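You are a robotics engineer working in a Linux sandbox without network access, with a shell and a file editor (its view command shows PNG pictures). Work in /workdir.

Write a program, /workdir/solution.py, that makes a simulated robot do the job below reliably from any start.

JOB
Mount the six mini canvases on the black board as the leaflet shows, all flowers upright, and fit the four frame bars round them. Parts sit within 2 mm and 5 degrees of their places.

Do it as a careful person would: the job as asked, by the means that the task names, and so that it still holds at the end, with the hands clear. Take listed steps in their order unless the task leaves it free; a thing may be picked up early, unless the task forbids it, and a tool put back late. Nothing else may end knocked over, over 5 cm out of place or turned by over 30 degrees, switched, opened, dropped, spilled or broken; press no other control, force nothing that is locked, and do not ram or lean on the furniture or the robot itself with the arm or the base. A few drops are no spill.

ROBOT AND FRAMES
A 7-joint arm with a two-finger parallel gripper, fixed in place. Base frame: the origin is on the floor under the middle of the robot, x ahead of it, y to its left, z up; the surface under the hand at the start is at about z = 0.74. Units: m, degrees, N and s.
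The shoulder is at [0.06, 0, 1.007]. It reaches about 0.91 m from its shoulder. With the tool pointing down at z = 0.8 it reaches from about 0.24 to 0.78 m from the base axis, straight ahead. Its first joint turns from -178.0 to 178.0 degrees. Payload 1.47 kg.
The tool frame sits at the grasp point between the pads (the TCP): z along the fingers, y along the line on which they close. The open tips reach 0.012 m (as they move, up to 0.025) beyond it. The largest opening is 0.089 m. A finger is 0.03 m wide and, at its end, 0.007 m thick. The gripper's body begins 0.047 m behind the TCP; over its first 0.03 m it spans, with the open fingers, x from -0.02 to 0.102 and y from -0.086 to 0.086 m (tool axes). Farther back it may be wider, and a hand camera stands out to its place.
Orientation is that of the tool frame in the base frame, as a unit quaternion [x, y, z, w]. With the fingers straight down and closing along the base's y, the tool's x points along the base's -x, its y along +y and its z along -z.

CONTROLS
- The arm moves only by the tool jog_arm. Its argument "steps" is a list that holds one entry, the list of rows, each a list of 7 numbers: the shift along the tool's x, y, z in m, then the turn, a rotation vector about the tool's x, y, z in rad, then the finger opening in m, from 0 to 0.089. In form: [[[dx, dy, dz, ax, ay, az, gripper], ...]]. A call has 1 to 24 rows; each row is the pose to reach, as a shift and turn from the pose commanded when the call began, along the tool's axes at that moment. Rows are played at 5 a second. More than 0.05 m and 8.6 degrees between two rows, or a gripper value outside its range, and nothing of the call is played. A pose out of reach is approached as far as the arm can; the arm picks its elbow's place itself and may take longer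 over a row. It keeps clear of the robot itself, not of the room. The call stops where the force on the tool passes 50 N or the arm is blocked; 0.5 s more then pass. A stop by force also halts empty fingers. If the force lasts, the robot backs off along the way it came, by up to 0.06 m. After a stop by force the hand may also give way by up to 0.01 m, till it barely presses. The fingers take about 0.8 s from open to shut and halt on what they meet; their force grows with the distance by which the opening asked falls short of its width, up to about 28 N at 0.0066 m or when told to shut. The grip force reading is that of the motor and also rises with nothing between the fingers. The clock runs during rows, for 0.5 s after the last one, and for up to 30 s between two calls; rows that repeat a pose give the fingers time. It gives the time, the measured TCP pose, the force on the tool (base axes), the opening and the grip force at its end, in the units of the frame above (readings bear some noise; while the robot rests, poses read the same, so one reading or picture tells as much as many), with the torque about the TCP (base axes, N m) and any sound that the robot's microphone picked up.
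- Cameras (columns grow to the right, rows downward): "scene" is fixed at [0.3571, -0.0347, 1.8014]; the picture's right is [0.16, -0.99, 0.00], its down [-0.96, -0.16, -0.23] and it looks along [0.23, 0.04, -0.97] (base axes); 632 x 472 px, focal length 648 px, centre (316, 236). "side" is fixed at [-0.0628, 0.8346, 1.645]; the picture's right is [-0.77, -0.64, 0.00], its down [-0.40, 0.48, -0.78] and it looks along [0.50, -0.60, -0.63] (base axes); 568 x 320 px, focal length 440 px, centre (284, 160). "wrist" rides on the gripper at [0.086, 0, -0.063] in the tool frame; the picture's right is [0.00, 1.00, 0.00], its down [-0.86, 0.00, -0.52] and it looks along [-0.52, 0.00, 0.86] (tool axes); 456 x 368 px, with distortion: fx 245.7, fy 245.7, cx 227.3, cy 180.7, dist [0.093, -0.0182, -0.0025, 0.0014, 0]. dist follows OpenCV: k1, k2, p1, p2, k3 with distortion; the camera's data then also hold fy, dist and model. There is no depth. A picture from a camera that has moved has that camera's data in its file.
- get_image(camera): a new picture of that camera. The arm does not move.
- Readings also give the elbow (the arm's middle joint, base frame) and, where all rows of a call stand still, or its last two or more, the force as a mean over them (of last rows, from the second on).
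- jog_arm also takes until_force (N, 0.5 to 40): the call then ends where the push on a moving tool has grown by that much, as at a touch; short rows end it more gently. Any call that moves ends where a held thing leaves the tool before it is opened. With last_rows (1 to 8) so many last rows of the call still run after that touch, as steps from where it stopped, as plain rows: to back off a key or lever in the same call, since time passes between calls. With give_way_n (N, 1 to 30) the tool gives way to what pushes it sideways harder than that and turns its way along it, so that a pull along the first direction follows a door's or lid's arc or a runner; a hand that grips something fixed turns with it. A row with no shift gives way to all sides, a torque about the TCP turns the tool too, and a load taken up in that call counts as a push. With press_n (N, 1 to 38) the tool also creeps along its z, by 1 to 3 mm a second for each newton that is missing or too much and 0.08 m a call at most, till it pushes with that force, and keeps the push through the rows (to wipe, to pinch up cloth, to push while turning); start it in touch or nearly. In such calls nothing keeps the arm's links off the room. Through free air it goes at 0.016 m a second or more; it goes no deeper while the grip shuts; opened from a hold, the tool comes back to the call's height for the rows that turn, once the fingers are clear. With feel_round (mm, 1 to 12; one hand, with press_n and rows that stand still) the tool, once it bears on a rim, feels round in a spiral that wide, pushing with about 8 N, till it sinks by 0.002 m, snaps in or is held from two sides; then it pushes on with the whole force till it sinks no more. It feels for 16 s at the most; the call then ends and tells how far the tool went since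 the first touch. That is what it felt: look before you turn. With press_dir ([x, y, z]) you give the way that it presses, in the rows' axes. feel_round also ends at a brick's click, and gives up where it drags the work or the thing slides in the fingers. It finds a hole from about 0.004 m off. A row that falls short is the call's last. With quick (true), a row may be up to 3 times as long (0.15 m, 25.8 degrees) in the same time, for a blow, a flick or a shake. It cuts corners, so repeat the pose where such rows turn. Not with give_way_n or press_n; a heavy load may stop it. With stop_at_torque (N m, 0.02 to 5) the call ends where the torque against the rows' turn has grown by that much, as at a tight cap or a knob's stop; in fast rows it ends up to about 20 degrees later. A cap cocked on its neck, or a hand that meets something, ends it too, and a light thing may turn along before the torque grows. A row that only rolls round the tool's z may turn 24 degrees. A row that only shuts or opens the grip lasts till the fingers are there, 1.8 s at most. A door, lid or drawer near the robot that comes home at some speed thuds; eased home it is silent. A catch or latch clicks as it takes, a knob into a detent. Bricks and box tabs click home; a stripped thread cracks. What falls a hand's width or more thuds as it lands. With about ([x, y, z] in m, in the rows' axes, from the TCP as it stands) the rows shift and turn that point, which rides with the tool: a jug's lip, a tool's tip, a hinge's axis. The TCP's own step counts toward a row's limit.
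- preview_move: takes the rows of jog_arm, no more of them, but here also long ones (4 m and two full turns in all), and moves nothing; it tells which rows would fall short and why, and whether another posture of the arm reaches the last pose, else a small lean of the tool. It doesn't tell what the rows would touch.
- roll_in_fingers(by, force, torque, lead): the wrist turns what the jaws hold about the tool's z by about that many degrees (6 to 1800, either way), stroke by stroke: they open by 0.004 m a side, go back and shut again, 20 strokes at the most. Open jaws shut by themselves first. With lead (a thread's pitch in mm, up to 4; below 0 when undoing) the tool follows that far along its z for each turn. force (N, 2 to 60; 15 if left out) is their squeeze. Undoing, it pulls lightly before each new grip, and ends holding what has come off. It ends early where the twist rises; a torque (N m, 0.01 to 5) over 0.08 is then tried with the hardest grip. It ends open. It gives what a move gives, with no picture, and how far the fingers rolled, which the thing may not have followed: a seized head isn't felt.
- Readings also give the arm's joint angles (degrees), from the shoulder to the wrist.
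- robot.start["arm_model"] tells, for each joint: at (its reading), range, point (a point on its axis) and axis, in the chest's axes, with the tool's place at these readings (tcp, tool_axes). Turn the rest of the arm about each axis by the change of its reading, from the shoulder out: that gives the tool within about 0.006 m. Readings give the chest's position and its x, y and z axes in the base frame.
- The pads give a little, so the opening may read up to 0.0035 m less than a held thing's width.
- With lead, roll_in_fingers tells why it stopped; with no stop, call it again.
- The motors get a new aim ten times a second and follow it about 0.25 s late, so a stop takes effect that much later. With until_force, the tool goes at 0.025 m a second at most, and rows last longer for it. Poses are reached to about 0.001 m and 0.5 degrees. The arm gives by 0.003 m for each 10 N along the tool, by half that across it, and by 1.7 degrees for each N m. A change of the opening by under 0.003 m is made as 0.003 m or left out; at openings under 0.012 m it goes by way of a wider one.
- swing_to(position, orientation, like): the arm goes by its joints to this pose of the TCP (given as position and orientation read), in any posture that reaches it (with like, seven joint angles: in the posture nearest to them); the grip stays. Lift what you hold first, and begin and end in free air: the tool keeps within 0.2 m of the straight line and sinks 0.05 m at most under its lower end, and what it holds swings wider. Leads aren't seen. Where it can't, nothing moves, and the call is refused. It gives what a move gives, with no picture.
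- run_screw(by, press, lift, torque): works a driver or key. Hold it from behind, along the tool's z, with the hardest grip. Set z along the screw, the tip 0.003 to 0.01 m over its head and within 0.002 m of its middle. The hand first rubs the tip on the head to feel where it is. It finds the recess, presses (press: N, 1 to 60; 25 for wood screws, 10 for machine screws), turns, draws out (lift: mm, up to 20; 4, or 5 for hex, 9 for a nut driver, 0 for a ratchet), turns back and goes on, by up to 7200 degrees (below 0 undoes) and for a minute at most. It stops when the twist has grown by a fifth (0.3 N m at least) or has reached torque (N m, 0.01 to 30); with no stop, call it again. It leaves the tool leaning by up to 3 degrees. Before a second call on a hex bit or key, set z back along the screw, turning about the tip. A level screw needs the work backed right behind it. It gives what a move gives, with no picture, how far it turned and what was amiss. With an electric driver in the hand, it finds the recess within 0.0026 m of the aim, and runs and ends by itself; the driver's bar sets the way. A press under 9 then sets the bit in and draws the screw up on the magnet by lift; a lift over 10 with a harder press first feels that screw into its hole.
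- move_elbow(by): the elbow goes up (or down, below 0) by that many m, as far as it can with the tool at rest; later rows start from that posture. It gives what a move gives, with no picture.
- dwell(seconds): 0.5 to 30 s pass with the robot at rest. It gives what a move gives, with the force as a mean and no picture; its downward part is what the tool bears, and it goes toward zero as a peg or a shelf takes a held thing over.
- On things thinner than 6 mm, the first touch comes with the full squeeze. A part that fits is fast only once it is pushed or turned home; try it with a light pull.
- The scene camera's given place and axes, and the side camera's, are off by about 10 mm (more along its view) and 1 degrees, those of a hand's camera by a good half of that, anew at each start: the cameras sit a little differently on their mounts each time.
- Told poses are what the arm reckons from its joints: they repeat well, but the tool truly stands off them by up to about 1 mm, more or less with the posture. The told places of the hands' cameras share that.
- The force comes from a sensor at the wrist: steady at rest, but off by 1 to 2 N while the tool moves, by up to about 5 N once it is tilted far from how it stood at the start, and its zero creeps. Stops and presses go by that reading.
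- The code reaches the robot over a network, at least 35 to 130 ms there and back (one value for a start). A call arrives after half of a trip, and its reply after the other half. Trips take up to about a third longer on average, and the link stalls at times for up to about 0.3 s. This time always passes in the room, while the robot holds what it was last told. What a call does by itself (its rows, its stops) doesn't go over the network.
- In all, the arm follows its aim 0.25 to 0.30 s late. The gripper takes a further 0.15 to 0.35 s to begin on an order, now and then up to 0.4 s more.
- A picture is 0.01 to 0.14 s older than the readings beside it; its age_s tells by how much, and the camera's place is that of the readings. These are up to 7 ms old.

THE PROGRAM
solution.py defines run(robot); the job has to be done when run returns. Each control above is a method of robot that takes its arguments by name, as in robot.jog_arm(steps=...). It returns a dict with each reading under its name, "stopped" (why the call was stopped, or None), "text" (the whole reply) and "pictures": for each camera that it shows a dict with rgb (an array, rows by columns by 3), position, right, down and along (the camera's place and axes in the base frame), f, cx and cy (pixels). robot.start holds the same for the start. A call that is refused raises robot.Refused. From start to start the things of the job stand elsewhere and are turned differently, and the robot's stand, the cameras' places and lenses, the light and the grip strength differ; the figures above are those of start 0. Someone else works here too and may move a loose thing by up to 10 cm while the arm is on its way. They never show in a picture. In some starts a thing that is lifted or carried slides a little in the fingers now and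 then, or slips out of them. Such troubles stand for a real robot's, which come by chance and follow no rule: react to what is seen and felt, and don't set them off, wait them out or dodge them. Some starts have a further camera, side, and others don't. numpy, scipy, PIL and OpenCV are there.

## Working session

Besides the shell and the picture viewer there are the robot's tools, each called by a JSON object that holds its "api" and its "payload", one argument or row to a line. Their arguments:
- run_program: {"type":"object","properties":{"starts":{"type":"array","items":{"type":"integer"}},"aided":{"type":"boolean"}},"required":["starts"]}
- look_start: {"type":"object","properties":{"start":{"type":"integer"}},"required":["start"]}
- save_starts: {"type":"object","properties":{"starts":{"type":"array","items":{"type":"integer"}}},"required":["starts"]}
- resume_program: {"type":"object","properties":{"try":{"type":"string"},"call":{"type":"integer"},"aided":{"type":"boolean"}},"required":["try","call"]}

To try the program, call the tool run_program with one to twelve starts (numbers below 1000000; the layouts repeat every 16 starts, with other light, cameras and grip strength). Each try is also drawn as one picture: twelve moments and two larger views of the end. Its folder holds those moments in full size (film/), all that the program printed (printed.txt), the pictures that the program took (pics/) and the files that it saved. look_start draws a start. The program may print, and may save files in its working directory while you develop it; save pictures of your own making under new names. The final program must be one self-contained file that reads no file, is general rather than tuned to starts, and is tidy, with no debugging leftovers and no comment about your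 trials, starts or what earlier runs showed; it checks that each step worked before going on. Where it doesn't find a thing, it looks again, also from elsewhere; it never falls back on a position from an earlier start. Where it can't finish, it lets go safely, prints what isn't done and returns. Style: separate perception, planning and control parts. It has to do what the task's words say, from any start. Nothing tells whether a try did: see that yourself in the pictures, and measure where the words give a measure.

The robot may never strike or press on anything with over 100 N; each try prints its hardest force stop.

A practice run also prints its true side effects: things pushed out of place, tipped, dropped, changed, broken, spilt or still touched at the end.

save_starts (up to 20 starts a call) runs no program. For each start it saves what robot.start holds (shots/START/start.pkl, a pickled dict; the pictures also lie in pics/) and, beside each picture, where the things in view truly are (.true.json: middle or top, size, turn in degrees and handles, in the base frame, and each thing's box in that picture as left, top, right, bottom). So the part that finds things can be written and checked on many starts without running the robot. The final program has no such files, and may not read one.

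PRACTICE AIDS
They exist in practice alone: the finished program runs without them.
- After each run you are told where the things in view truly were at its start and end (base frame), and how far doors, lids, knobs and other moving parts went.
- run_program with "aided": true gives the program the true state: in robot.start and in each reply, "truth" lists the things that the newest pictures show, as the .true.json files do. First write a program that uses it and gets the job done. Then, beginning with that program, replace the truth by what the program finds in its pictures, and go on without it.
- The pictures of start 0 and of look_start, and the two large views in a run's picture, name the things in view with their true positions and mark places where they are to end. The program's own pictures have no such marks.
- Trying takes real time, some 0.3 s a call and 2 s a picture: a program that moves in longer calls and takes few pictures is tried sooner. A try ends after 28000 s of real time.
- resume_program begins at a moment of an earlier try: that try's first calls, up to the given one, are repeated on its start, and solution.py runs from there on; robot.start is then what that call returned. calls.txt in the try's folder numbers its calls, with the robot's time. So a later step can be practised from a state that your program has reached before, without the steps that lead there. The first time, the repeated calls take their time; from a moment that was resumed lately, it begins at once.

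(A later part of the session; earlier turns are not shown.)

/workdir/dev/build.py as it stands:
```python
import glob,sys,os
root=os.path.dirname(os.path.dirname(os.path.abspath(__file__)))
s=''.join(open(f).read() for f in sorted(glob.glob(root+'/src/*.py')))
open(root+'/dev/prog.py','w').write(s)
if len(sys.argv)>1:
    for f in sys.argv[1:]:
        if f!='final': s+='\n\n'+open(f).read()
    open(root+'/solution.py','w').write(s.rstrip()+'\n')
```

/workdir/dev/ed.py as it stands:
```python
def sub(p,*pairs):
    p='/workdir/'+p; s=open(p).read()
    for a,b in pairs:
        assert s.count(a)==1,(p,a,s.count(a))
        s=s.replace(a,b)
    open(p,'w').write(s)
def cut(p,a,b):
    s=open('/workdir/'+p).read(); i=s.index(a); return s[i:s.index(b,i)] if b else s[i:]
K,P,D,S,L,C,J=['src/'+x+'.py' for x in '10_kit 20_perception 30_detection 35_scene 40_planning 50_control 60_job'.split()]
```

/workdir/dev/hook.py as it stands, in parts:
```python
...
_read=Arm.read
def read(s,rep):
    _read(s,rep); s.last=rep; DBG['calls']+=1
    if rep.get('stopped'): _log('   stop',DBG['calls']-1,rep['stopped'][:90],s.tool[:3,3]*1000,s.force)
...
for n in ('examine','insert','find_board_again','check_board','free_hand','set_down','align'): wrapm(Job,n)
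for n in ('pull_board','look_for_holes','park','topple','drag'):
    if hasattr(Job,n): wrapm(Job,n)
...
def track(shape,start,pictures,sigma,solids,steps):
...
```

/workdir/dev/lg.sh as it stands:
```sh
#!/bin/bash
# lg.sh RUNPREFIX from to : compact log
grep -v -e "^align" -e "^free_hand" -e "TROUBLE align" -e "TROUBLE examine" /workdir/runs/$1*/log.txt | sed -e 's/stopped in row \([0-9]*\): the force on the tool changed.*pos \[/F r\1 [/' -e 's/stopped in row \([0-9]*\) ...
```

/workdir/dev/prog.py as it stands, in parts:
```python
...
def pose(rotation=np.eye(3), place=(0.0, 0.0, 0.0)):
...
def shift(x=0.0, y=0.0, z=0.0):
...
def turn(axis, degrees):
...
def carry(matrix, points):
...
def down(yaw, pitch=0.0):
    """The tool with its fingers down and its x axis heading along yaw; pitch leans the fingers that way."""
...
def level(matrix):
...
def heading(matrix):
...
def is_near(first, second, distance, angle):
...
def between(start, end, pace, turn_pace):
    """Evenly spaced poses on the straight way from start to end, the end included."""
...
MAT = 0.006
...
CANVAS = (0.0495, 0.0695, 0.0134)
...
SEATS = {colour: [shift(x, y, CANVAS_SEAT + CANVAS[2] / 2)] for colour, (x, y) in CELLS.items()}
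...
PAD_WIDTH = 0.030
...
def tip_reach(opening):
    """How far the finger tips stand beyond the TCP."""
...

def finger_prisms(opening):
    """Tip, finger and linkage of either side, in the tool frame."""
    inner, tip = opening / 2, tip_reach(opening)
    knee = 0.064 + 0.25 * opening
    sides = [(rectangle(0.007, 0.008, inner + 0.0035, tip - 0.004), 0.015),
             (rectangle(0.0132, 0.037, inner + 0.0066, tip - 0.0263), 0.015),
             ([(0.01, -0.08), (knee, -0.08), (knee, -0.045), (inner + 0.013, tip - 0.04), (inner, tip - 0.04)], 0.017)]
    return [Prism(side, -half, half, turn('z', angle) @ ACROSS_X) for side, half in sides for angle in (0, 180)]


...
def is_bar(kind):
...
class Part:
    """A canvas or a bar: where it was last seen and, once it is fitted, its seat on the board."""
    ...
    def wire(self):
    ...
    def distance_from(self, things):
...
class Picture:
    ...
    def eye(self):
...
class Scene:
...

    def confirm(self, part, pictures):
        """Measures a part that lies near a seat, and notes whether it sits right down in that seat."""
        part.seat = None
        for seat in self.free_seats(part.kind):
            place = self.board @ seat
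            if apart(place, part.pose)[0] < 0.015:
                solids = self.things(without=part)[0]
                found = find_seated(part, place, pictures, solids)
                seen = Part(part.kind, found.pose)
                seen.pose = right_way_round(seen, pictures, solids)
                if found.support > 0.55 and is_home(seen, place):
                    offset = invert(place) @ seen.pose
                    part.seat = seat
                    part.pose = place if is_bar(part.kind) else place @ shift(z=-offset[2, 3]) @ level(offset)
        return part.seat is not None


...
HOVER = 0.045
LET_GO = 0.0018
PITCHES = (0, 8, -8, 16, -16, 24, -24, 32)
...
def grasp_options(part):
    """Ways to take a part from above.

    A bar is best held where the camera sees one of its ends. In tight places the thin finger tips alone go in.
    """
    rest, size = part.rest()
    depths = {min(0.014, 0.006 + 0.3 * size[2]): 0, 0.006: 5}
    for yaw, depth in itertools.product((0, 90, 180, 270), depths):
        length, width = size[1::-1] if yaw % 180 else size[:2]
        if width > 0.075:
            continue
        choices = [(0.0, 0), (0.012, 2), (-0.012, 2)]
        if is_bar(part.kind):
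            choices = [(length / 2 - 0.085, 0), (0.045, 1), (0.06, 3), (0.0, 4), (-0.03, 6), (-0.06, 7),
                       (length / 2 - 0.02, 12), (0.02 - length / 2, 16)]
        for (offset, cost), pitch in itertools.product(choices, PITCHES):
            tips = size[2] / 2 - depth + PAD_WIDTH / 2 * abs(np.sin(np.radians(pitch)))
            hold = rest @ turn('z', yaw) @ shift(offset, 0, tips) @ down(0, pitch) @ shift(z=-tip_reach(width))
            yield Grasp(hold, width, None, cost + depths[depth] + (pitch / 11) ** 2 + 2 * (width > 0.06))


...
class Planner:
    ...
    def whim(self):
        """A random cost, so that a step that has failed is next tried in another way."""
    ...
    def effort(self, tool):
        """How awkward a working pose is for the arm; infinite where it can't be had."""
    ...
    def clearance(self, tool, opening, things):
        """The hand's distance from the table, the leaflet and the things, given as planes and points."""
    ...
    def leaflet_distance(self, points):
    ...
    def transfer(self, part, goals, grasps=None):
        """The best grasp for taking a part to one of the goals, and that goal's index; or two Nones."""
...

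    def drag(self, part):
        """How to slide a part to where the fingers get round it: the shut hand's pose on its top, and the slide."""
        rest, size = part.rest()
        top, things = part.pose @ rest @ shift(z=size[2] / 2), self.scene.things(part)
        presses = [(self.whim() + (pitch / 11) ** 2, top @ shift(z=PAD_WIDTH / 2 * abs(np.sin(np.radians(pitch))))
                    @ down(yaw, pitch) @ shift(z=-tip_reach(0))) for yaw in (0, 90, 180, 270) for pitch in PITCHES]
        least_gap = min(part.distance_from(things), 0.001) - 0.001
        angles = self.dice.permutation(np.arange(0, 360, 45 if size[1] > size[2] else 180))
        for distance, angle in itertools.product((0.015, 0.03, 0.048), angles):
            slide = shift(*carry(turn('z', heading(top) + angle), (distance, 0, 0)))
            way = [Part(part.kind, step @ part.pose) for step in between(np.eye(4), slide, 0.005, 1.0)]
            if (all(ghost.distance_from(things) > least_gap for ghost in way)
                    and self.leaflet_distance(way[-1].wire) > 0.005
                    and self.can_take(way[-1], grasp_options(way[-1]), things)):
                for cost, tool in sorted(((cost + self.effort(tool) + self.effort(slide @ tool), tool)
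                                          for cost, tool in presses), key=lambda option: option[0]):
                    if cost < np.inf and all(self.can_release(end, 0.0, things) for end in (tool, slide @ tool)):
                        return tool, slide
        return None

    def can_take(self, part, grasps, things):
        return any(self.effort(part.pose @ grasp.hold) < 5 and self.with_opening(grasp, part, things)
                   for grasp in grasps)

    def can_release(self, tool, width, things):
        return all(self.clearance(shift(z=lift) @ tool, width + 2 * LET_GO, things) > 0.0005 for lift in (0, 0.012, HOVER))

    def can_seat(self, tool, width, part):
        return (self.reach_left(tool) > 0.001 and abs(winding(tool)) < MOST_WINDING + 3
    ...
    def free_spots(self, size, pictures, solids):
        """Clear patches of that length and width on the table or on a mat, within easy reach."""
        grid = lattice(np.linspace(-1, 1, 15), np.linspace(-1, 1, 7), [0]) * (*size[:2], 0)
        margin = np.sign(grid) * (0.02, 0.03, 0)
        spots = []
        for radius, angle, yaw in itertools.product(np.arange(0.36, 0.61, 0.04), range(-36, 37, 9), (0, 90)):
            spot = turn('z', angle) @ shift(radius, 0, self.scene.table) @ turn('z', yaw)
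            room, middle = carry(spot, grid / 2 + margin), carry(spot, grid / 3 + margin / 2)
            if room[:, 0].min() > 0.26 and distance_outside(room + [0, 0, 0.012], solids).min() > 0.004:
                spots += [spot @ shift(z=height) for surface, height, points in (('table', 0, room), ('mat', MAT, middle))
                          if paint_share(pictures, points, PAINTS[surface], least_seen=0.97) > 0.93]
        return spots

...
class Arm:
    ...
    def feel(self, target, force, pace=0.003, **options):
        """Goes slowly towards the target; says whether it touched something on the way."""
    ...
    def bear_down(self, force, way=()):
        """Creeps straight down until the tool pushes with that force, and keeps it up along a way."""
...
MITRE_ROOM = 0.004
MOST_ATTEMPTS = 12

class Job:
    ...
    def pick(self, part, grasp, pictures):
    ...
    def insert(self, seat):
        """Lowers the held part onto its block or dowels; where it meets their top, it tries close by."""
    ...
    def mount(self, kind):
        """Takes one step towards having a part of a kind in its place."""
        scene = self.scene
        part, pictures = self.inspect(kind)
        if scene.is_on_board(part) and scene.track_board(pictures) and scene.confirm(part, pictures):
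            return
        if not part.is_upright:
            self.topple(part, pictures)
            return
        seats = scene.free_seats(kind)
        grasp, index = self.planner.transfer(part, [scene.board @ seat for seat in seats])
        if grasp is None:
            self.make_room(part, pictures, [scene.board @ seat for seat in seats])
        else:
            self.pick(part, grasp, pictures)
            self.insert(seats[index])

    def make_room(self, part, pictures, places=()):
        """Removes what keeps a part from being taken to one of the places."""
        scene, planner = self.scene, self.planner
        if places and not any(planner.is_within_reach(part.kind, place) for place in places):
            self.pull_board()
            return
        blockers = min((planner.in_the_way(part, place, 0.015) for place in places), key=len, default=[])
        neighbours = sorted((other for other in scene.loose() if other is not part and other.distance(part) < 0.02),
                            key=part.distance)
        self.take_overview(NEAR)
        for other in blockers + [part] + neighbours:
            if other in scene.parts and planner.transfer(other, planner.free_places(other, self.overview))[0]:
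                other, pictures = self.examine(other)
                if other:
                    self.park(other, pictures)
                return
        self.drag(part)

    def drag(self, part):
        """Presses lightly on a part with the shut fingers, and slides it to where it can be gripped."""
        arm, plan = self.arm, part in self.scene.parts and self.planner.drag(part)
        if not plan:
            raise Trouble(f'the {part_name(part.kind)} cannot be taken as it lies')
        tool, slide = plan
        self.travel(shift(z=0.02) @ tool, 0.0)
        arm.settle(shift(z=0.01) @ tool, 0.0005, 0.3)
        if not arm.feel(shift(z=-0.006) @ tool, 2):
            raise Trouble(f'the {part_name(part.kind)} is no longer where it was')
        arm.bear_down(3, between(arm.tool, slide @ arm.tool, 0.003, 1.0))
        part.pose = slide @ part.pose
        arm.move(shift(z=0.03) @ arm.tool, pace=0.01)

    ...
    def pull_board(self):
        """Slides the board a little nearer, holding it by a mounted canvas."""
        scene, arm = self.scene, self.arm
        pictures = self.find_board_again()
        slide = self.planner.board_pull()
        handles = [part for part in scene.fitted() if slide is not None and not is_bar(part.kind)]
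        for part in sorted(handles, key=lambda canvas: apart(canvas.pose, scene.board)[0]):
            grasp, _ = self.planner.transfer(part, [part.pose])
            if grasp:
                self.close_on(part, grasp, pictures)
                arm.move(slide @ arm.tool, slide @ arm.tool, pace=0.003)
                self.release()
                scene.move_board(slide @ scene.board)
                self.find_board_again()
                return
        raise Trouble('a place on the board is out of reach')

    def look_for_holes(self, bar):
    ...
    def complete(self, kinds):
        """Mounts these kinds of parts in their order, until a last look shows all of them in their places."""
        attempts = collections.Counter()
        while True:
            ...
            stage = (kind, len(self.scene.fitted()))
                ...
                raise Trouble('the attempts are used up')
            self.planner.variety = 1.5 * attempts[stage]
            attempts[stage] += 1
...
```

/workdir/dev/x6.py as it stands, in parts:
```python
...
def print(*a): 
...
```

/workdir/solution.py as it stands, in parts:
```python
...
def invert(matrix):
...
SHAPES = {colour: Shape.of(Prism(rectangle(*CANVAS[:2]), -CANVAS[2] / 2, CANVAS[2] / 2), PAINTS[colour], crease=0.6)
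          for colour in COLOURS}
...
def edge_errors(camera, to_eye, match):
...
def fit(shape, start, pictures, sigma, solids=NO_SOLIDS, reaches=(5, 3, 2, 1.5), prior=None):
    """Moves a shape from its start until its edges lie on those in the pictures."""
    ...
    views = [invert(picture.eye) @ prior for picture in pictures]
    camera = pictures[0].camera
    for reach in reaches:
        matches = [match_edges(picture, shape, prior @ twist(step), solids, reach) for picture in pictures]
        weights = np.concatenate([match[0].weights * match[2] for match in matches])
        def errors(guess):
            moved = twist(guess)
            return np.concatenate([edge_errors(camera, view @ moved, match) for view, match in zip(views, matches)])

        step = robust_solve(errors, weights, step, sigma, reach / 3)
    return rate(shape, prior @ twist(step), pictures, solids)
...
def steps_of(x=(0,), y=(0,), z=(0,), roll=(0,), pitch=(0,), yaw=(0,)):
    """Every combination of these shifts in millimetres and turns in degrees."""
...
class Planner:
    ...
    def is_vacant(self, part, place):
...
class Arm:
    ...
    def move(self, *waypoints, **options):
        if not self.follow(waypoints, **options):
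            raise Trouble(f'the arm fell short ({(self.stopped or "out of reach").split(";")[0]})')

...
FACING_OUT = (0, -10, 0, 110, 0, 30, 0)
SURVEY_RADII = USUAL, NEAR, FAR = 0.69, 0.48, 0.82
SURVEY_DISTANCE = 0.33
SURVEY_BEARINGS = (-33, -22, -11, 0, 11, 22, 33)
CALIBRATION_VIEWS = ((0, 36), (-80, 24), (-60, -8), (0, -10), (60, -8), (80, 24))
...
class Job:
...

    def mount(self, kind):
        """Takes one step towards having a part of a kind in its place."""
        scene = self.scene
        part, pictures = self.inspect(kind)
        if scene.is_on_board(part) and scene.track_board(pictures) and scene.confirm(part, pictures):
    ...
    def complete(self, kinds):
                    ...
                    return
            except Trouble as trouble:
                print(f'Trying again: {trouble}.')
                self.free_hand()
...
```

```bash
cd /workdir/dev; cat > e1.py <<'E'
from ed import *
sub(L,(cut(L,'    def drag(self, part):','    def can_take('),'''    def push(self, spot, slide, things):
        """The shut hand's pose on a spot from which it can make that slide, and the slide; or None."""
        options = []
        for yaw, pitch in itertools.product((0, 90, 180, 270), PITCHES):
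            tool = spot @ shift(z=heel_drop(pitch)) @ down(yaw, pitch) @ shift(z=-tip_reach(0))
            options.append((self.whim() + (pitch / 11) ** 2 + self.effort(tool) + self.effort(slide @ tool), tool))
        for cost, tool in sorted(options, key=lambda option: option[0]):
            if cost < np.inf and all(self.can_release(end, 0.0, things) for end in (tool, slide @ tool)):
                return tool, slide
        return None

    def drag(self, part):
        """A push that slides a part to where the fingers get round it; or None."""
        rest, size = part.rest()
        top, things = part.pose @ rest @ shift(z=size[2] / 2), self.scene.things(part)
        least_gap = min(part.distance_from(things), 0.001) - 0.001
        angles = self.dice.permutation(np.arange(0, 360, 45 if size[1] > size[2] else 180))
        for distance, angle in itertools.product((0.015, 0.03, 0.048), angles):
            slide = shift(*carry(turn('z', heading(top) + angle), (distance, 0, 0)))
            way = [Part(part.kind, step @ part.pose) for step in between(np.eye(4), slide, 0.005, 1.0)]
            if (all(ghost.distance_from(things) > least_gap for ghost in way)
                    and self.leaflet_distance(way[-1].wire) > 0.005
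                    and self.can_take(way[-1], grasp_options(way[-1]), things)):
                plan = self.push(top, slide, things)
                if plan:
                    return plan
        return None

    def straighten(self, canvas):
        """A push on the raised side of a canvas that sits cocked on its block; or None."""
        sides = [canvas.pose @ shift(x, y, CANVAS[2] / 2) for x, y in ((0.016, 0), (-0.016, 0), (0, 0.025), (0, -0.025))]
        return self.push(level(max(sides, key=lambda side: side[2, 3])), np.eye(4), self.scene.things(canvas))

'''),
("            tips = size[2] / 2 - depth + PAD_WIDTH / 2 * abs(np.sin(np.radians(pitch)))\n","            tips = size[2] / 2 - depth + heel_drop(pitch)\n"),
('''        return all(self.clearance(shift(z=lift) @ tool, width + 2 * LET_GO, things) > 0.0005 for lift in (0, 0.012, HOVER))
''','''        return all(self.clearance(shift(z=lift) @ tool, width + 2 * LET_GO, things) > 0.0005
                   for lift in (0, 0.012, HOVER))
'''),
('''                spots += [spot @ shift(z=height) for surface, height, points in (('table', 0, room), ('mat', MAT, middle))
''','''                surfaces = (('table', 0, room), ('mat', MAT, middle))
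                spots += [spot @ shift(z=height) for surface, height, points in surfaces
'''),
('''        return part.wire[:, 2].mean() - part.rest()[1][2] / 2 < self.scene.table + 0.012, not part.is_upright, \\
            np.linalg.norm(part.pose[:2, 3])
''','''        underside = part.wire[:, 2].mean() - part.rest()[1][2] / 2
        return underside < self.scene.table + 0.012, not part.is_upright, np.linalg.norm(part.pose[:2, 3])
'''))
sub(K,('''def finger_prisms(opening):''','''def heel_drop(pitch):
    """How much lower than its middle a finger tip's corner stands when the hand is pitched."""
    return PAD_WIDTH / 2 * abs(np.sin(np.radians(pitch)))


def finger_prisms(opening):'''))
sub(S,('''    def confirm(self, part, pictures):''','''    def is_cocked(self, part):
        """Whether a canvas has its block in it, but is stuck at a tilt."""
        return not is_bar(part.kind) and is_near(self.board @ SEATS[part.kind][0], part.pose, 0.008, 20)

    def confirm(self, part, pictures):'''))
sub(J,(cut(J,'        if grasp is None:\n            self.make_room(part, pictures, [scene','    def make_room('),'''        if grasp:
            self.pick(part, grasp, pictures)
            self.insert(seats[index])
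        elif scene.is_cocked(part):
            self.push(part, self.planner.straighten(part), 6)
        else:
            self.make_room(part, pictures, places)

'''),
("        grasp, index = self.planner.transfer(part, [scene.board @ seat for seat in seats])\n","        places = [scene.board @ seat for seat in seats]\n        grasp, index = self.planner.transfer(part, places)\n"),
(cut(J,'        self.drag(part)\n','        if not plan:'),'''        self.push(part, part in scene.parts and planner.drag(part), 3)

    def push(self, part, plan, force):
        """Presses lightly on a part with the shut fingers, and slides it as planned."""
        arm = self.arm
'''),
("        if not arm.feel(shift(z=-0.006) @ tool, 2):","        if not arm.feel(shift(z=-0.006) @ tool, 2, pace=0.002):"),
("        arm.bear_down(3, between(","        arm.bear_down(force, between("),
("MOST_ATTEMPTS = 12","MOST_ATTEMPTS = 24"),
("self.planner.variety = 1.5 * attempts[stage]","self.planner.variety = 1.5 * min(attempts[stage], 8)"))
E
python3 e1.py; sed -i "s/'topple','drag')/'topple','push')/" hook.py; python3 mkresume.py 024_start7 235; python3 build.py hook.py xr.py; awk 'length>120 {print FILENAME": "FNR}' ../src/*; cat ../runs/024_start7/calls.txt | sed -n '930,945p' | cut -c1-150
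```

```text
call 937
../src/40_planning.py: 244
930 1573.8 s jog_arm
931 1573.9 s get_image
932 1577.0 s jog_arm
933 1577.0 s get_image
934 1579.0 s jog_arm
935 1579.1 s get_image
936 1581.1 s jog_arm
937 1581.2 s get_image
938 1583.2 s jog_arm
939 1583.2 s get_image
940 1587.2 s jog_arm
941 1587.2 s get_image
942 1589.0 s jog_arm
943 1589.0 s get_image
944 1590.9 s jog_arm
945 1590.9 s get_image
```

```bash
cd /workdir/dev; python3 - <<'E'
from ed import *
sub(L,("        sides = [canvas.pose @ shift(x, y, CANVAS[2] / 2) for x, y in ((0.016, 0), (-0.016, 0), (0, 0.025), (0, -0.025))]\n",
"        top = canvas.pose @ shift(z=CANVAS[2] / 2)\n        sides = [top @ shift(sign * x, sign * y) for x, y in ((0.016, 0), (0, 0.025)) for sign in (1, -1)]\n"))
E
python3 build.py hook.py xr.py; python3 -c "import ast;ast.parse(open('../solution.py').read())"
```

```text
(no output)
```

{"api": "resume_program", "payload": {
  "try": "024_start7",
  "call": 937,
  "aided": true
}}

```text
start 7: the program ran to its end; ended at 2277 s after 451 calls; force stops 0; side effects: none; picture: runs/025_start7/film.png
truly, at the start (base frame, m): backing board middle [0.658, 0.004, 0.753], turned 86.0 degrees; blue mini canvas middle [0.655, 0.29, 0.753], turned -90.0 degrees; teal mini canvas middle [0.55, 0.184, 0.753], turned -51.0 degrees; green mini canvas middle [0.655, 0.37, 0.753], turned -92.0 degrees; yellow mini canvas middle [0.555, 0.29, 0.753], turned -90.0 degrees; orange mini canvas middle [0.555, 0.37, 0.753], turned 88.0 degrees; pink mini canvas middle [0.661, 0.18, 0.753], turned 104.0 degrees; long frame bar middle [0.594, -0.176, 0.761], turned 179.0 degrees; short frame bar middle [0.593, -0.226, 0.761], turned 179.0 degrees; long frame bar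 middle [0.592, -0.276, 0.761], turned -1.0 degrees; short frame bar middle [0.591, -0.326, 0.761], turned -1.0 degrees; frame bar board middle [0.593, -0.251, 0.743], turned -91.0 degrees
truly, at the end (base frame, m): backing board middle [0.658, 0.005, 0.753], turned 86.0 degrees; blue mini canvas middle [0.705, 0.068, 0.765], turned -94.0 degrees; teal mini canvas middle [0.701, 0.002, 0.765], turned -93.0 degrees; green mini canvas middle [0.697, -0.064, 0.765], turned -94.0 degrees; yellow mini canvas middle [0.61, -0.058, 0.765], turned -94.0 degrees; orange mini canvas middle [0.615, 0.008, 0.765], turned -94.0 degrees; pink mini canvas middle [0.389, 0.281, 0.747], turned -54.0 degrees; long frame bar middle [0.755, -0.002, 0.769], turned -94.0 degrees; short frame bar middle [0.65, -0.106, 0.769], turned 176.0 degrees; long frame bar middle [0.56, 0.011, 0.769], turned 86.0 degrees; short frame bar middle [0.665, 0.116, 0.769], turned -3.0 degrees; mini canvas board middle [0.605, 0.29, 0.743], turned -90.0 degrees; yellow towel middle [0.585, 0.536, 0.762], its own corners [[0.529, 0.581, 0.741], [0.491, 0.496, 0.768], [0.517, 0.469, 0.741], [0.724, 0.474, 0.743]], 28% lying open
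Stopped: the attempts are used up. Not done: pink canvas.
pics 136 cpu 27
```

```bash
cd /workdir; ls runs | tail -3; W=170 dev/lg.sh 025_start7 | head -90
```

```text
024_start5
024_start7
025_start7
inspect call 1 pic 2 pink
examine call 1 pic 2 pink
 -> pink(614.1 74.2 768.2 y-93.6 t10.8) s0.98 [-0.9 1.2 -0.8 0.4 -1.2]
 board sup 0.94 [0.5 0.21 0.27] [-0.02 -0.07 0.11]
 confirm pink False [0.3 0.5 4.7] [ -1.8 -179. -2.5] [ 3.1 0.9 -0.9 179.5 166.1]
push call 5 pic 4 pink
 stop 11 F r8 [638. 72.6 804.9] [-1.1 0. 0.5]
inspect call 13 pic 4 pink
examine call 13 pic 4 pink
 -> pink(610.6 74.6 766.9 y-94.5 t11.5) s0.92 [-1.4 0.6 -1.1 -0.5 -1.5]
 board sup 0.96 [ 0.21 -0.05 -0.05] [ 0.19 0.05 -0.11]
 confirm pink False [-0.2 -1.9 4.4] [ 0.9 179.3 2.2] [ 3.7 0.4 -0.3 179.9 165.3]
push call 17 pic 6 pink
 stop 23 F r7 [634.3 72.4 804.7] [-1. -0.1 1.3]
inspect call 25 pic 6 pink
examine call 25 pic 6 pink
 -> pink(609.8 74.8 767.5 y-93.8 t11.5) s0.93 [-1.2 0.8 -0.5 0.2 -1.5]
 board sup 0.91 [-0.28 -0.13 0.07] [-0.14 -0.03 0.13]
 confirm pink False [ 0. -0.4 4.9] [ -1.1 -179.3 -12.9] [ 5.9 0.3 0.3 180. 158.7]
push call 43 pic 15 pink
 stop 47 F r8 [603.6 75.6 798.5] [-1.4 0.1 0.4]
inspect call 49 pic 15 pink
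examine call 49 pic 15 pink
 -> pink(611.3 74.4 767.9 y-93.6 t11.7) s0.97 [-0.7 1.4 -0.1 0.4 -1.3]
 board sup 0.96 [ 0.12 0.12 -0.17] [ 0.02 0.09 -0.1 ]
 confirm pink False [ 0.3 -1.3 5.5] [ -0.5 -179.6 -3.8] [ 4.3 1. 0.8 -179.7 164.4]
push call 53 pic 17 pink
 stop 60 F r8 [634.5 73.3 805.3] [-1.1 0. 0.7]
inspect call 62 pic 17 pink
examine call 62 pic 17 pink
 -> pink(611.0 74.8 767.9 y-94.0 t11.6) s0.97 [-1. 0.8 -0.1 -0. -1.4]
 board sup 0.94 [ 0.13 -0.35 0.25] [-0.05 -0.09 -0.05]
 confirm pink False [-0.2 -1.3 5.7] [ 0.8 179.8 4.1] [ 4. 0.5 1.2 -180. 164.4]
push call 67 pic 19 pink
 stop 73 F r9 [637.6 73.1 805.5] [-0.9 0.1 1.2]
inspect call 75 pic 19 pink
examine call 75 pic 19 pink
 -> pink(606.5 74.9 767.9 y-94.3 t10.8) s0.91 [-1.5 0.9 -0.1 -0.3 -2.2]
 board sup 0.96 [-0. 0.38 -0.11] [0.04 0.03 0.03]
 confirm pink False [-0.4 0.5 7.5] [ -1.3 -174.9 -9.4] [ 10.1 0.4 2.9 180. 159.1]
push call 93 pic 28 pink
 stop 96 F r8 [604.7 75.6 801.3] [-1.5 0.1 0.6]
inspect call 98 pic 28 pink
examine call 98 pic 28 pink
 -> pink(611.1 74.4 767.5 y-93.8 t11.4) s0.96 [-0.9 1.4 -0.5 0.2 -1.6]
 board sup 0.96 [-0.09 0.1 0.15] [ 0.04 0.04 -0.02]
 confirm pink False [ 0.2 -1.1 5.7] [ -0.6 -179.7 -4. ] [ 4.7 1. 1.2 -179.9 164.3]
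push call 102 pic 30 pink
 stop 108 F r7 [634.9 72.9 804.6] [-1.6 0.1 1.1]
inspect call 110 pic 30 pink
examine call 110 pic 30 pink
 -> pink(608.5 74.9 768.4 y-93.8 t11.9) s0.99 [-1.5 0.9 0.4 0.2 -1.1]
 board sup 0.91 [-0.02 -0.54 -0.09] [-0.07 -0.01 0.06]
 confirm pink False
push call 128 pic 39 pink
 stop 134 F r8 [601.5 71.8 800.1] [-1.7 0.4 0.5]
inspect call 136 pic 39 pink
examine call 136 pic 39 pink
 -> pink(608.7 74.7 767.5 y-94.1 t11.5) s0.99 [-1.3 0.7 -0.5 -0.1 -1.5]
 board sup 0.95 [ 0.17 0.32 -0.16] [ 0.02 -0.02 -0.05]
 confirm pink False
push call 155 pic 48 pink
 stop 161 F r7 [605.4 74.4 800.7] [-1.5 0.2 0.5]
inspect call 163 pic 48 pink
examine call 163 pic 48 pink
 -> pink(612.6 74.2 767.7 y-93.9 t10.9) s0.99 [-1.4 1.2 -1.3 0.1 -1.1]
 board sup 0.96 [-0.09 -0.16 0.12] [ 0. 0.01 -0.03]
 confirm pink False [ 0.3 -0.1 5. ] [ -1.1 -179.4 -3. ] [ 3.3 0.9 -0.6 179.8 165.9]
push call 167 pic 50 pink
 stop 172 F r7 [635.9 73.1 805.4] [-1.6 0.2 0.9]
inspect call 174 pic 50 pink
examine call 174 pic 50 pink
 -> pink(612.8 74.2 767.8 y-93.8 t11.0) s0.98 [-1.2 1.2 -1.2 0.2 -1. ]
 board sup 0.96 [0.02 0.12 0.05] [-0. -0.06 0.01]
 confirm pink False [ 0.2 -0.3 5.1] [ -1.6 -179.3 -3.2] [ 3.2 0.9 -0.5 179.5 165.8]
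push call 178 pic 52 pink
 stop 184 F r7 [635.5 76.3 807. ] [-1.3 0.3 0.9]
inspect call 186 pic 52 pink
examine call 186 pic 52 pink
 -> pink(612.7 74.6 767.8 y-94.3 t11.1) s0.99 [-1.3 0.6 -1.2 -0.3 -0.9]
 board sup 0.96 [-0.16 0.09 -0.08] [0. 0.05 0.02]
 confirm pink False [-0. -0.8 4.4] [ -2. -179.5 -2.8] [ 2.8 0.4 -1.2 179.3 166. ]
push call 190 pic 54 pink
 stop 196 F r7 [635.4 69.4 807.1] [-1.8 0.4 0.9]
inspect call 198 pic 54 pink
examine call 198 pic 54 pink
 -> pink(612.7 74.4 768.2 y-94.1 t11.2) s1.00 [-1.3 0.4 -0.8 -0.1 -0.8]
 board sup 0.95 [ 0.18 -0.18 0.11] [-0.04 -0.05 0.01]
 confirm pink False [-0. -0.4 5.2] [ -2.3 -179.1 -3.5] [ 3. 0.1 -0.3 179.1 165.6]
push call 202 pic 56 pink
```

```bash
cd /workdir; W=150 dev/lg.sh 025_start7 | sed -n '90,220p' | grep -v "board sup\|^inspect\|^examine\|held sup" | tail -50
```

```text
push call 202 pic 56 pink
 stop 207 F r7 [635.7 73. 805.9] [-1.2 0.7 0.9]
 -> pink(610.1 74.5 767.4 y-94.0 t11.5) s0.98 [-0.9 0.5 -0.6 0. -1.5]
 confirm pink False [-0.3 -0.9 6.8] [ -0.8 -174.5 -7.3] [ 5.7 0.6 2.1 -179.7 159.8]
push call 227 pic 65 pink
 stop 232 F r7 [603.9 78.3 800.4] [-1.6 0.2 0.8]
 -> pink(610.0 74.4 767.5 y-93.7 t11.6) s0.94 [-1. 0.4 -0.5 0.3 -1.4]
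 confirm pink False [ 0.2 -2.2 4.9] [ -1.2 -179.8 -0.7] [ 4.1 0.1 0.3 179.9 166.5]
push call 252 pic 74 pink
 stop 258 F r7 [603.8 81.5 801.6] [-1.4 0.4 0.6]
 -> pink(611.0 74.5 767.8 y-93.6 t11.7) s0.97 [-1. 1.5 -0.2 0.4 -1.3]
 confirm pink False [ 0.1 -1.3 5.9] [ -0.2 -179.9 -4.2] [ 4.1 1.1 1.1 -179.6 164.3]
push call 264 pic 76 pink
 stop 269 F r8 [633.6 72.8 805.3] [-1.6 0.4 1. ]
 -> pink(611.0 74.3 767.6 y-93.8 t11.6) s0.97 [-1. 0.3 -0.4 0.2 -1.4]
 confirm pink False [-0.1 -1.4 5.6] [ -0.6 -179.1 -4.1] [ 4.1 0.2 0.8 -179.8 164.1]
push call 275 pic 78 pink
 stop 281 F r8 [637.9 72.8 806. ] [-1.2 0.3 1.2]
 -> pink(607.4 74.8 767.3 y-93.8 t11.8) s0.88 [-1.6 0.8 -0.7 0.2 -1.2]
 confirm pink False [ 0.1 -0.3 6.3] [ 1. 179.6 9.7] [ 8.2 0.2 1.4 179.9 160.7]
push call 301 pic 87 pink
 stop 305 F r7 [604. 75.5 800.7] [-1.6 0.4 0.4]
 -> pink(608.5 74.6 767.5 y-93.7 t11.6) s1.00 [-1.5 0.6 -0.5 0.3 -1.4]
 confirm pink False
push call 325 pic 96 pink
 stop 328 F r8 [602.6 74.6 798.5] [-1.5 0.4 0.2]
 -> pink(609.3 74.3 767.2 y-93.8 t11.5) s0.94 [-0.7 0.3 -0.8 0.2 -1.5]
 confirm pink False
push call 349 pic 105 pink
 stop 352 F r8 [598.8 74.7 799. ] [-2. 0.3 0.7]
 -> pink(611.7 74.5 767.7 y-93.8 t11.4) s0.97 [-1.3 1.5 -1.3 0.2 -0.6]
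 confirm pink False [ 0.3 -0.7 5.4] [ -1. -179.5 -3.5] [ 3.7 1.1 -0.3 179.9 165.7]
push call 358 pic 107 pink
 stop 364 F r7 [637.4 72.5 807.2] [-1.5 0.2 0.4]
 -> pink(606.6 75.0 768.0 y-93.0 t10.5) s0.88 [-1.4 1. 0. -0. -2.5]
 confirm pink False
push call 384 pic 116 pink
 stop 390 F r8 [593.4 75.9 799.6] [-2.2 0.5 0.3]
 -> pink(608.7 75.0 769.7 y-92.8 t12.8) s0.88 [ 0.7 1. 1.7 0.2 -0.2]
 confirm pink False
push call 410 pic 125 pink
 stop 413 F r8 [602.2 75.7 798.5] [-2. 0.5 0.6]
 -> pink(609.1 74.6 769.8 y-92.8 t12.6) s0.88 [ 0.1 0.6 1.8 0.2 -0.4]
 confirm pink False
park call 437 pic 136 pink
pick call 437 pic 136 pink
 -> pink(609.1 74.7 769.5 y-92.8 t12.7) s0.89 [ 0.1 0.7 1.5 0.2 -0.3] open 53.5 w 50.1 pitch 3 cost 17.1 j [ -5. 31. 14. 100. -8. 53. 16.]
set_down call 444 pic 137
 stop 446 stopped in row 12: the force on the tool changed by as much as was asked; the commanded po [403.5 292.8 775. ] [-1.2 0.5 0.5]
```

```bash
cd /workdir/dev; python3 - <<'E'
from ed import *
sub(L,(cut(L,'    def straighten(','    def can_take('),'''    def slide_home(self, canvas, place):
        """A push that slides a canvas over its block, so that it drops on; or None."""
        over = shift(z=canvas.pose[2, 3] - place[2, 3]) @ level(place)
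        return self.push(canvas.pose @ shift(z=CANVAS[2] / 2), over @ invert(level(canvas.pose)),
                         self.scene.things(canvas))

'''))
sub(S,(cut(S,'    def is_cocked(','    def confirm('),''))
sub(J,('''        elif scene.is_cocked(part):
            self.push(part, self.planner.straighten(part), 6)
''','''        elif not is_bar(kind) and is_near(places[0], part.pose, 0.02, 25) and self.planner.is_vacant(part, places[0]):
            self.push(part, self.planner.slide_home(part, places[0]))
'''),
("planner.drag(part), 3)","planner.drag(part))"),
("def push(self, part, plan, force):","def push(self, part, plan):"),
("arm.bear_down(force, between(","arm.bear_down(3, between("))
E
python3 build.py hook.py xr.py; python3 -c "import ast;ast.parse(open('../solution.py').read())"; awk 'length>120 {print FILENAME": "FNR}' ../src/*
```

```text
(no output)
```

{"api": "resume_program", "payload": {
  "try": "024_start7",
  "call": 937,
  "aided": true
}}

```text
start 7: the program ran to its end; ended at 1637 s after 45 calls; force stops 0; side effects: none; picture: runs/026_start7/film.png
truly, at the start (base frame, m): backing board middle [0.658, 0.004, 0.753], turned 86.0 degrees; blue mini canvas middle [0.655, 0.29, 0.753], turned -90.0 degrees; teal mini canvas middle [0.55, 0.184, 0.753], turned -51.0 degrees; green mini canvas middle [0.655, 0.37, 0.753], turned -92.0 degrees; yellow mini canvas middle [0.555, 0.29, 0.753], turned -90.0 degrees; orange mini canvas middle [0.555, 0.37, 0.753], turned 88.0 degrees; pink mini canvas middle [0.661, 0.18, 0.753], turned 104.0 degrees; long frame bar middle [0.594, -0.176, 0.761], turned 179.0 degrees; short frame bar middle [0.593, -0.226, 0.761], turned 179.0 degrees; long frame bar middle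 [0.592, -0.276, 0.761], turned -1.0 degrees; short frame bar middle [0.591, -0.326, 0.761], turned -1.0 degrees; frame bar board middle [0.593, -0.251, 0.743], turned -91.0 degrees
truly, at the end (base frame, m): backing board middle [0.658, 0.005, 0.753], turned 86.0 degrees; blue mini canvas middle [0.705, 0.068, 0.765], turned -94.0 degrees; teal mini canvas middle [0.701, 0.002, 0.765], turned -93.0 degrees; green mini canvas middle [0.697, -0.064, 0.765], turned -94.0 degrees; yellow mini canvas middle [0.61, -0.058, 0.765], turned -94.0 degrees; orange mini canvas middle [0.615, 0.008, 0.765], turned -94.0 degrees; pink mini canvas middle [0.62, 0.073, 0.765], turned -94.0 degrees; long frame bar middle [0.755, -0.002, 0.769], turned -94.0 degrees; short frame bar middle [0.65, -0.106, 0.769], turned 176.0 degrees; long frame bar middle [0.56, 0.011, 0.769], turned 86.0 degrees; short frame bar middle [0.665, 0.116, 0.769], turned -3.0 degrees; frame bar board middle [0.592, -0.251, 0.743], turned -91.0 degrees; float frame leaflet middle [0.894, 0.026, 0.873], turned -88.0 degrees; mini canvas board middle [0.605, 0.29, 0.743], turned -90.0 degrees
Done: the six canvases and the four frame bars sit in their places.
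pics 15 cpu 5
```

```bash
cd /workdir; W=150 dev/lg.sh 026_start7 | grep -v "board sup" | head -14; cd dev; python3 build.py; python3 - <<'E'
import ast,re,collections
s=open('prog.py').read(); t=ast.parse(s)
names=collections.Counter(re.findall(r'[A-Za-z_][A-Za-z_0-9]*',s))
defs=set()
for n in ast.walk(t):
    if isinstance(n,(ast.FunctionDef,ast.ClassDef)): defs.add(n.name)
    if isinstance(n,ast.Name) and isinstance(n.ctx,ast.Store): defs.add(n.id)
    if isinstance(n,ast.Attribute) and isinstance(n.ctx,ast.Store): defs.add(n.attr)
    if isinstance(n,ast.alias): defs.add(n.asname or n.name)
print('once:',[d for d in defs if names[d]<2])
for f in ast.walk(t):
    if isinstance(f,ast.FunctionDef):
        st={n.id for n in ast.walk(f) if isinstance(n,ast.Name) and isinstance(n.ctx,ast.Store)}|{a.arg for a in f.args.args}
        ld={n.id for n in ast.walk(f) if isinstance(n,ast.Name) and isinstance(n.ctx,ast.Load)}
        if st-ld-{'_','self'}: print(f.name,st-ld-{'_','self'})
import builtins
glob={n.id for x in t.body for n in ast.walk(x) if isinstance(x,(ast.Assign,)) and isinstance(n,ast.Name) and isinstance(n.ctx,ast.Store)}|{x.name for x in t.body if isinstance(x,(ast.FunctionDef,ast.ClassDef))}|{a.asname or a.name for x in t.body if isinstance(x,(ast.Import,ast.ImportFrom)) for a in x.names}|set(dir(builtins))
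for f in [f for x in t.body for f in ([x] if isinstance(x,ast.FunctionDef) else x.body if isinstance(x,ast.ClassDef) else []) if isinstance(f,ast.FunctionDef)]:
    loc={n.id for n in ast.walk(f) if isinstance(n,ast.Name) and isinstance(n.ctx,ast.Store)}|{n.arg for n in ast.walk(f) if isinstance(n,ast.arg)}|{n.name for n in ast.walk(f) if isinstance(n,(ast.FunctionDef,ast.ExceptHandler))}
    und={n.id for n in ast.walk(f) if isinstance(n,ast.Name) and isinstance(n.ctx,ast.Load)}-loc-glob
    if und: print('UNDEF',f.name,und)
print('attrs used once:',sorted({n.attr for n in ast.walk(t) if isinstance(n,ast.Attribute) and names[n.attr]<2}))
E
grep -n "self.force\|\.force\|CANVAS_ROWS\|\.height\b\|self.picture" prog.py | cut -c1-120
```

```text
inspect call 1 pic 2 pink
examine call 1 pic 2 pink
 -> pink(614.0 74.3 768.3 y-93.6 t10.7) s1.00 [-1. 1.3 -0.7 0.4 -1.3]
 confirm pink False [-0.1 0.4 4.5] [ -0.8 -179.8 -2.3] [ 2.9 1. -1. -179.9 166.5]
push call 5 pic 4 pink
 stop 11 F r8 [608.7 74.3 799.2] [-1.2 0. 0.4]
inspect call 13 pic 4 pink
examine call 13 pic 4 pink
 -> pink(615.8 74.6 767.1 y-93.8 t8.7) s0.95 [-1.2 0.6 -0.9 0.2 -1.3]
 confirm pink False [-0.3 -0.8 5.2] [ 9.1 -0.2 -0. ] [-0.2 0.7 0.6 0.5 -0.8]
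push call 17 pic 6 pink
 stop 23 F r8 [611.4 75.4 798.6] [-1.1 0.1 0.4]
inspect call 25 pic 6 pink
examine call 25 pic 6 pink
once: ['FAR']
attrs used once: ['BORDER_CONSTANT', 'BORDER_REPLICATE', 'COLOR_RGB2HSV', 'Counter', 'INTER_LINEAR', 'Refused', '__dict__', 'arccos', 'arctan2', 'argsort', 'as_quat', 'as_rotvec', 'ascontiguousarray', 'average', 'broadcast_arrays', 'column_stack', 'cross', 'cvtColor', 'default_rng', 'diag', 'filter2D', 'from_euler', 'from_quat', 'full', 'get_image', 'gradient', 'jog_arm', 'kron', 'log', 'lru_cache', 'meshgrid', 'nonzero', 'permutation', 'ptp', 'ravel', 'remap', 'remove', 'sign', 'solve', 'split', 'swing_to', 'tan', 'unravel_index']
232:CANVAS_ROWS = (('blue', 'teal', 'green'), ('pink', 'orange', 'yellow'))
233:COLOURS = CANVAS_ROWS[0] + CANVAS_ROWS[1]
236:         for row, colours in enumerate(CANVAS_ROWS) for column, colour in enumerate(colours)}
654:        self.cell, self.height, self.picture = cell, height, picture
1446:        self.force = np.array(reply['force'])
```

```bash
cd /workdir/dev; python3 - <<'E'
from ed import *
sub(J,("SURVEY_RADII = USUAL, NEAR, FAR = 0.69, 0.48, 0.82\n","USUAL, NEAR, FAR = 0.69, 0.48, 0.82\nSURVEY_RADII = (USUAL, NEAR, FAR)\n"),
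("    except Trouble as trouble:\n        missing","    except Exception as trouble:\n        missing"),
('''    def mount(self, kind):
        """Takes one step towards having a part of a kind in its place."""
        scene = self.scene
''','''    def mount(self, kind):
        """Takes one step towards having a part of a kind in its place."""
        scene, planner = self.scene, self.planner
'''),
("        grasp, index = self.planner.transfer(part, places)\n        if grasp:\n","        grasp, index = planner.transfer(part, places)\n        if grasp:\n"),
("0.02, 25) and self.planner.is_vacant(part, places[0]):\n            self.push(part, self.planner.slide_home(","0.02, 25) and planner.is_vacant(part, places[0]):\n            self.push(part, planner.slide_home("))
sub(D,("        self.cell, self.height, self.picture = cell, height, picture\n","        self.cell = cell\n"))
sub(C,("        self.force = np.array(reply['force'])\n",""),
("the arm fell short ({","a move ended early ({"))
sub(P,("    camera = pictures[0].camera\n    for reach in reaches:\n","    for reach in reaches if pictures else ():\n"),
("            return np.concatenate([edge_errors(camera, view @ moved, match) for view, match in zip(views, matches)])\n\n        step","            return np.concatenate([edge_errors(picture.camera, view @ moved, match)\n                                   for picture, view, match in zip(pictures, views, matches)])\n\n        step"))
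s=open('hook.py').read().replace("_read(s,rep); s.last=rep;","_read(s,rep); s.last=rep; s.force=np.array(rep['force']);"); open('hook.py','w').write(s)
E
python3 build.py final; cd ..; awk 'length>120 {print FILENAME": "FNR}' solution.py; wc solution.py; python3 - <<'E'
import solution as s, numpy as np
print(s.fit(s.SHAPES['blue'],np.eye(4),[],s.RESTING))
print(s.track(s.SHAPES['blue'],np.eye(4),[],s.RESTING,s.NO_SOLIDS,s.steps_of(range(3))).support)
E
rm -rf __pycache__; grep -n "open(\|truth\|pickle\|DBG" solution.py; cp solution.py dev/final_v1.py
```

```text
 1965 11134 96196 solution.py
Fit(pose=array([[1., 0., 0., 0.],
       [0., 1., 0., 0.],
       [0., 0., 1., 0.],
       [0., 0., 0., 1.]]), score=-1e-09, support=0.0)
0.0
```

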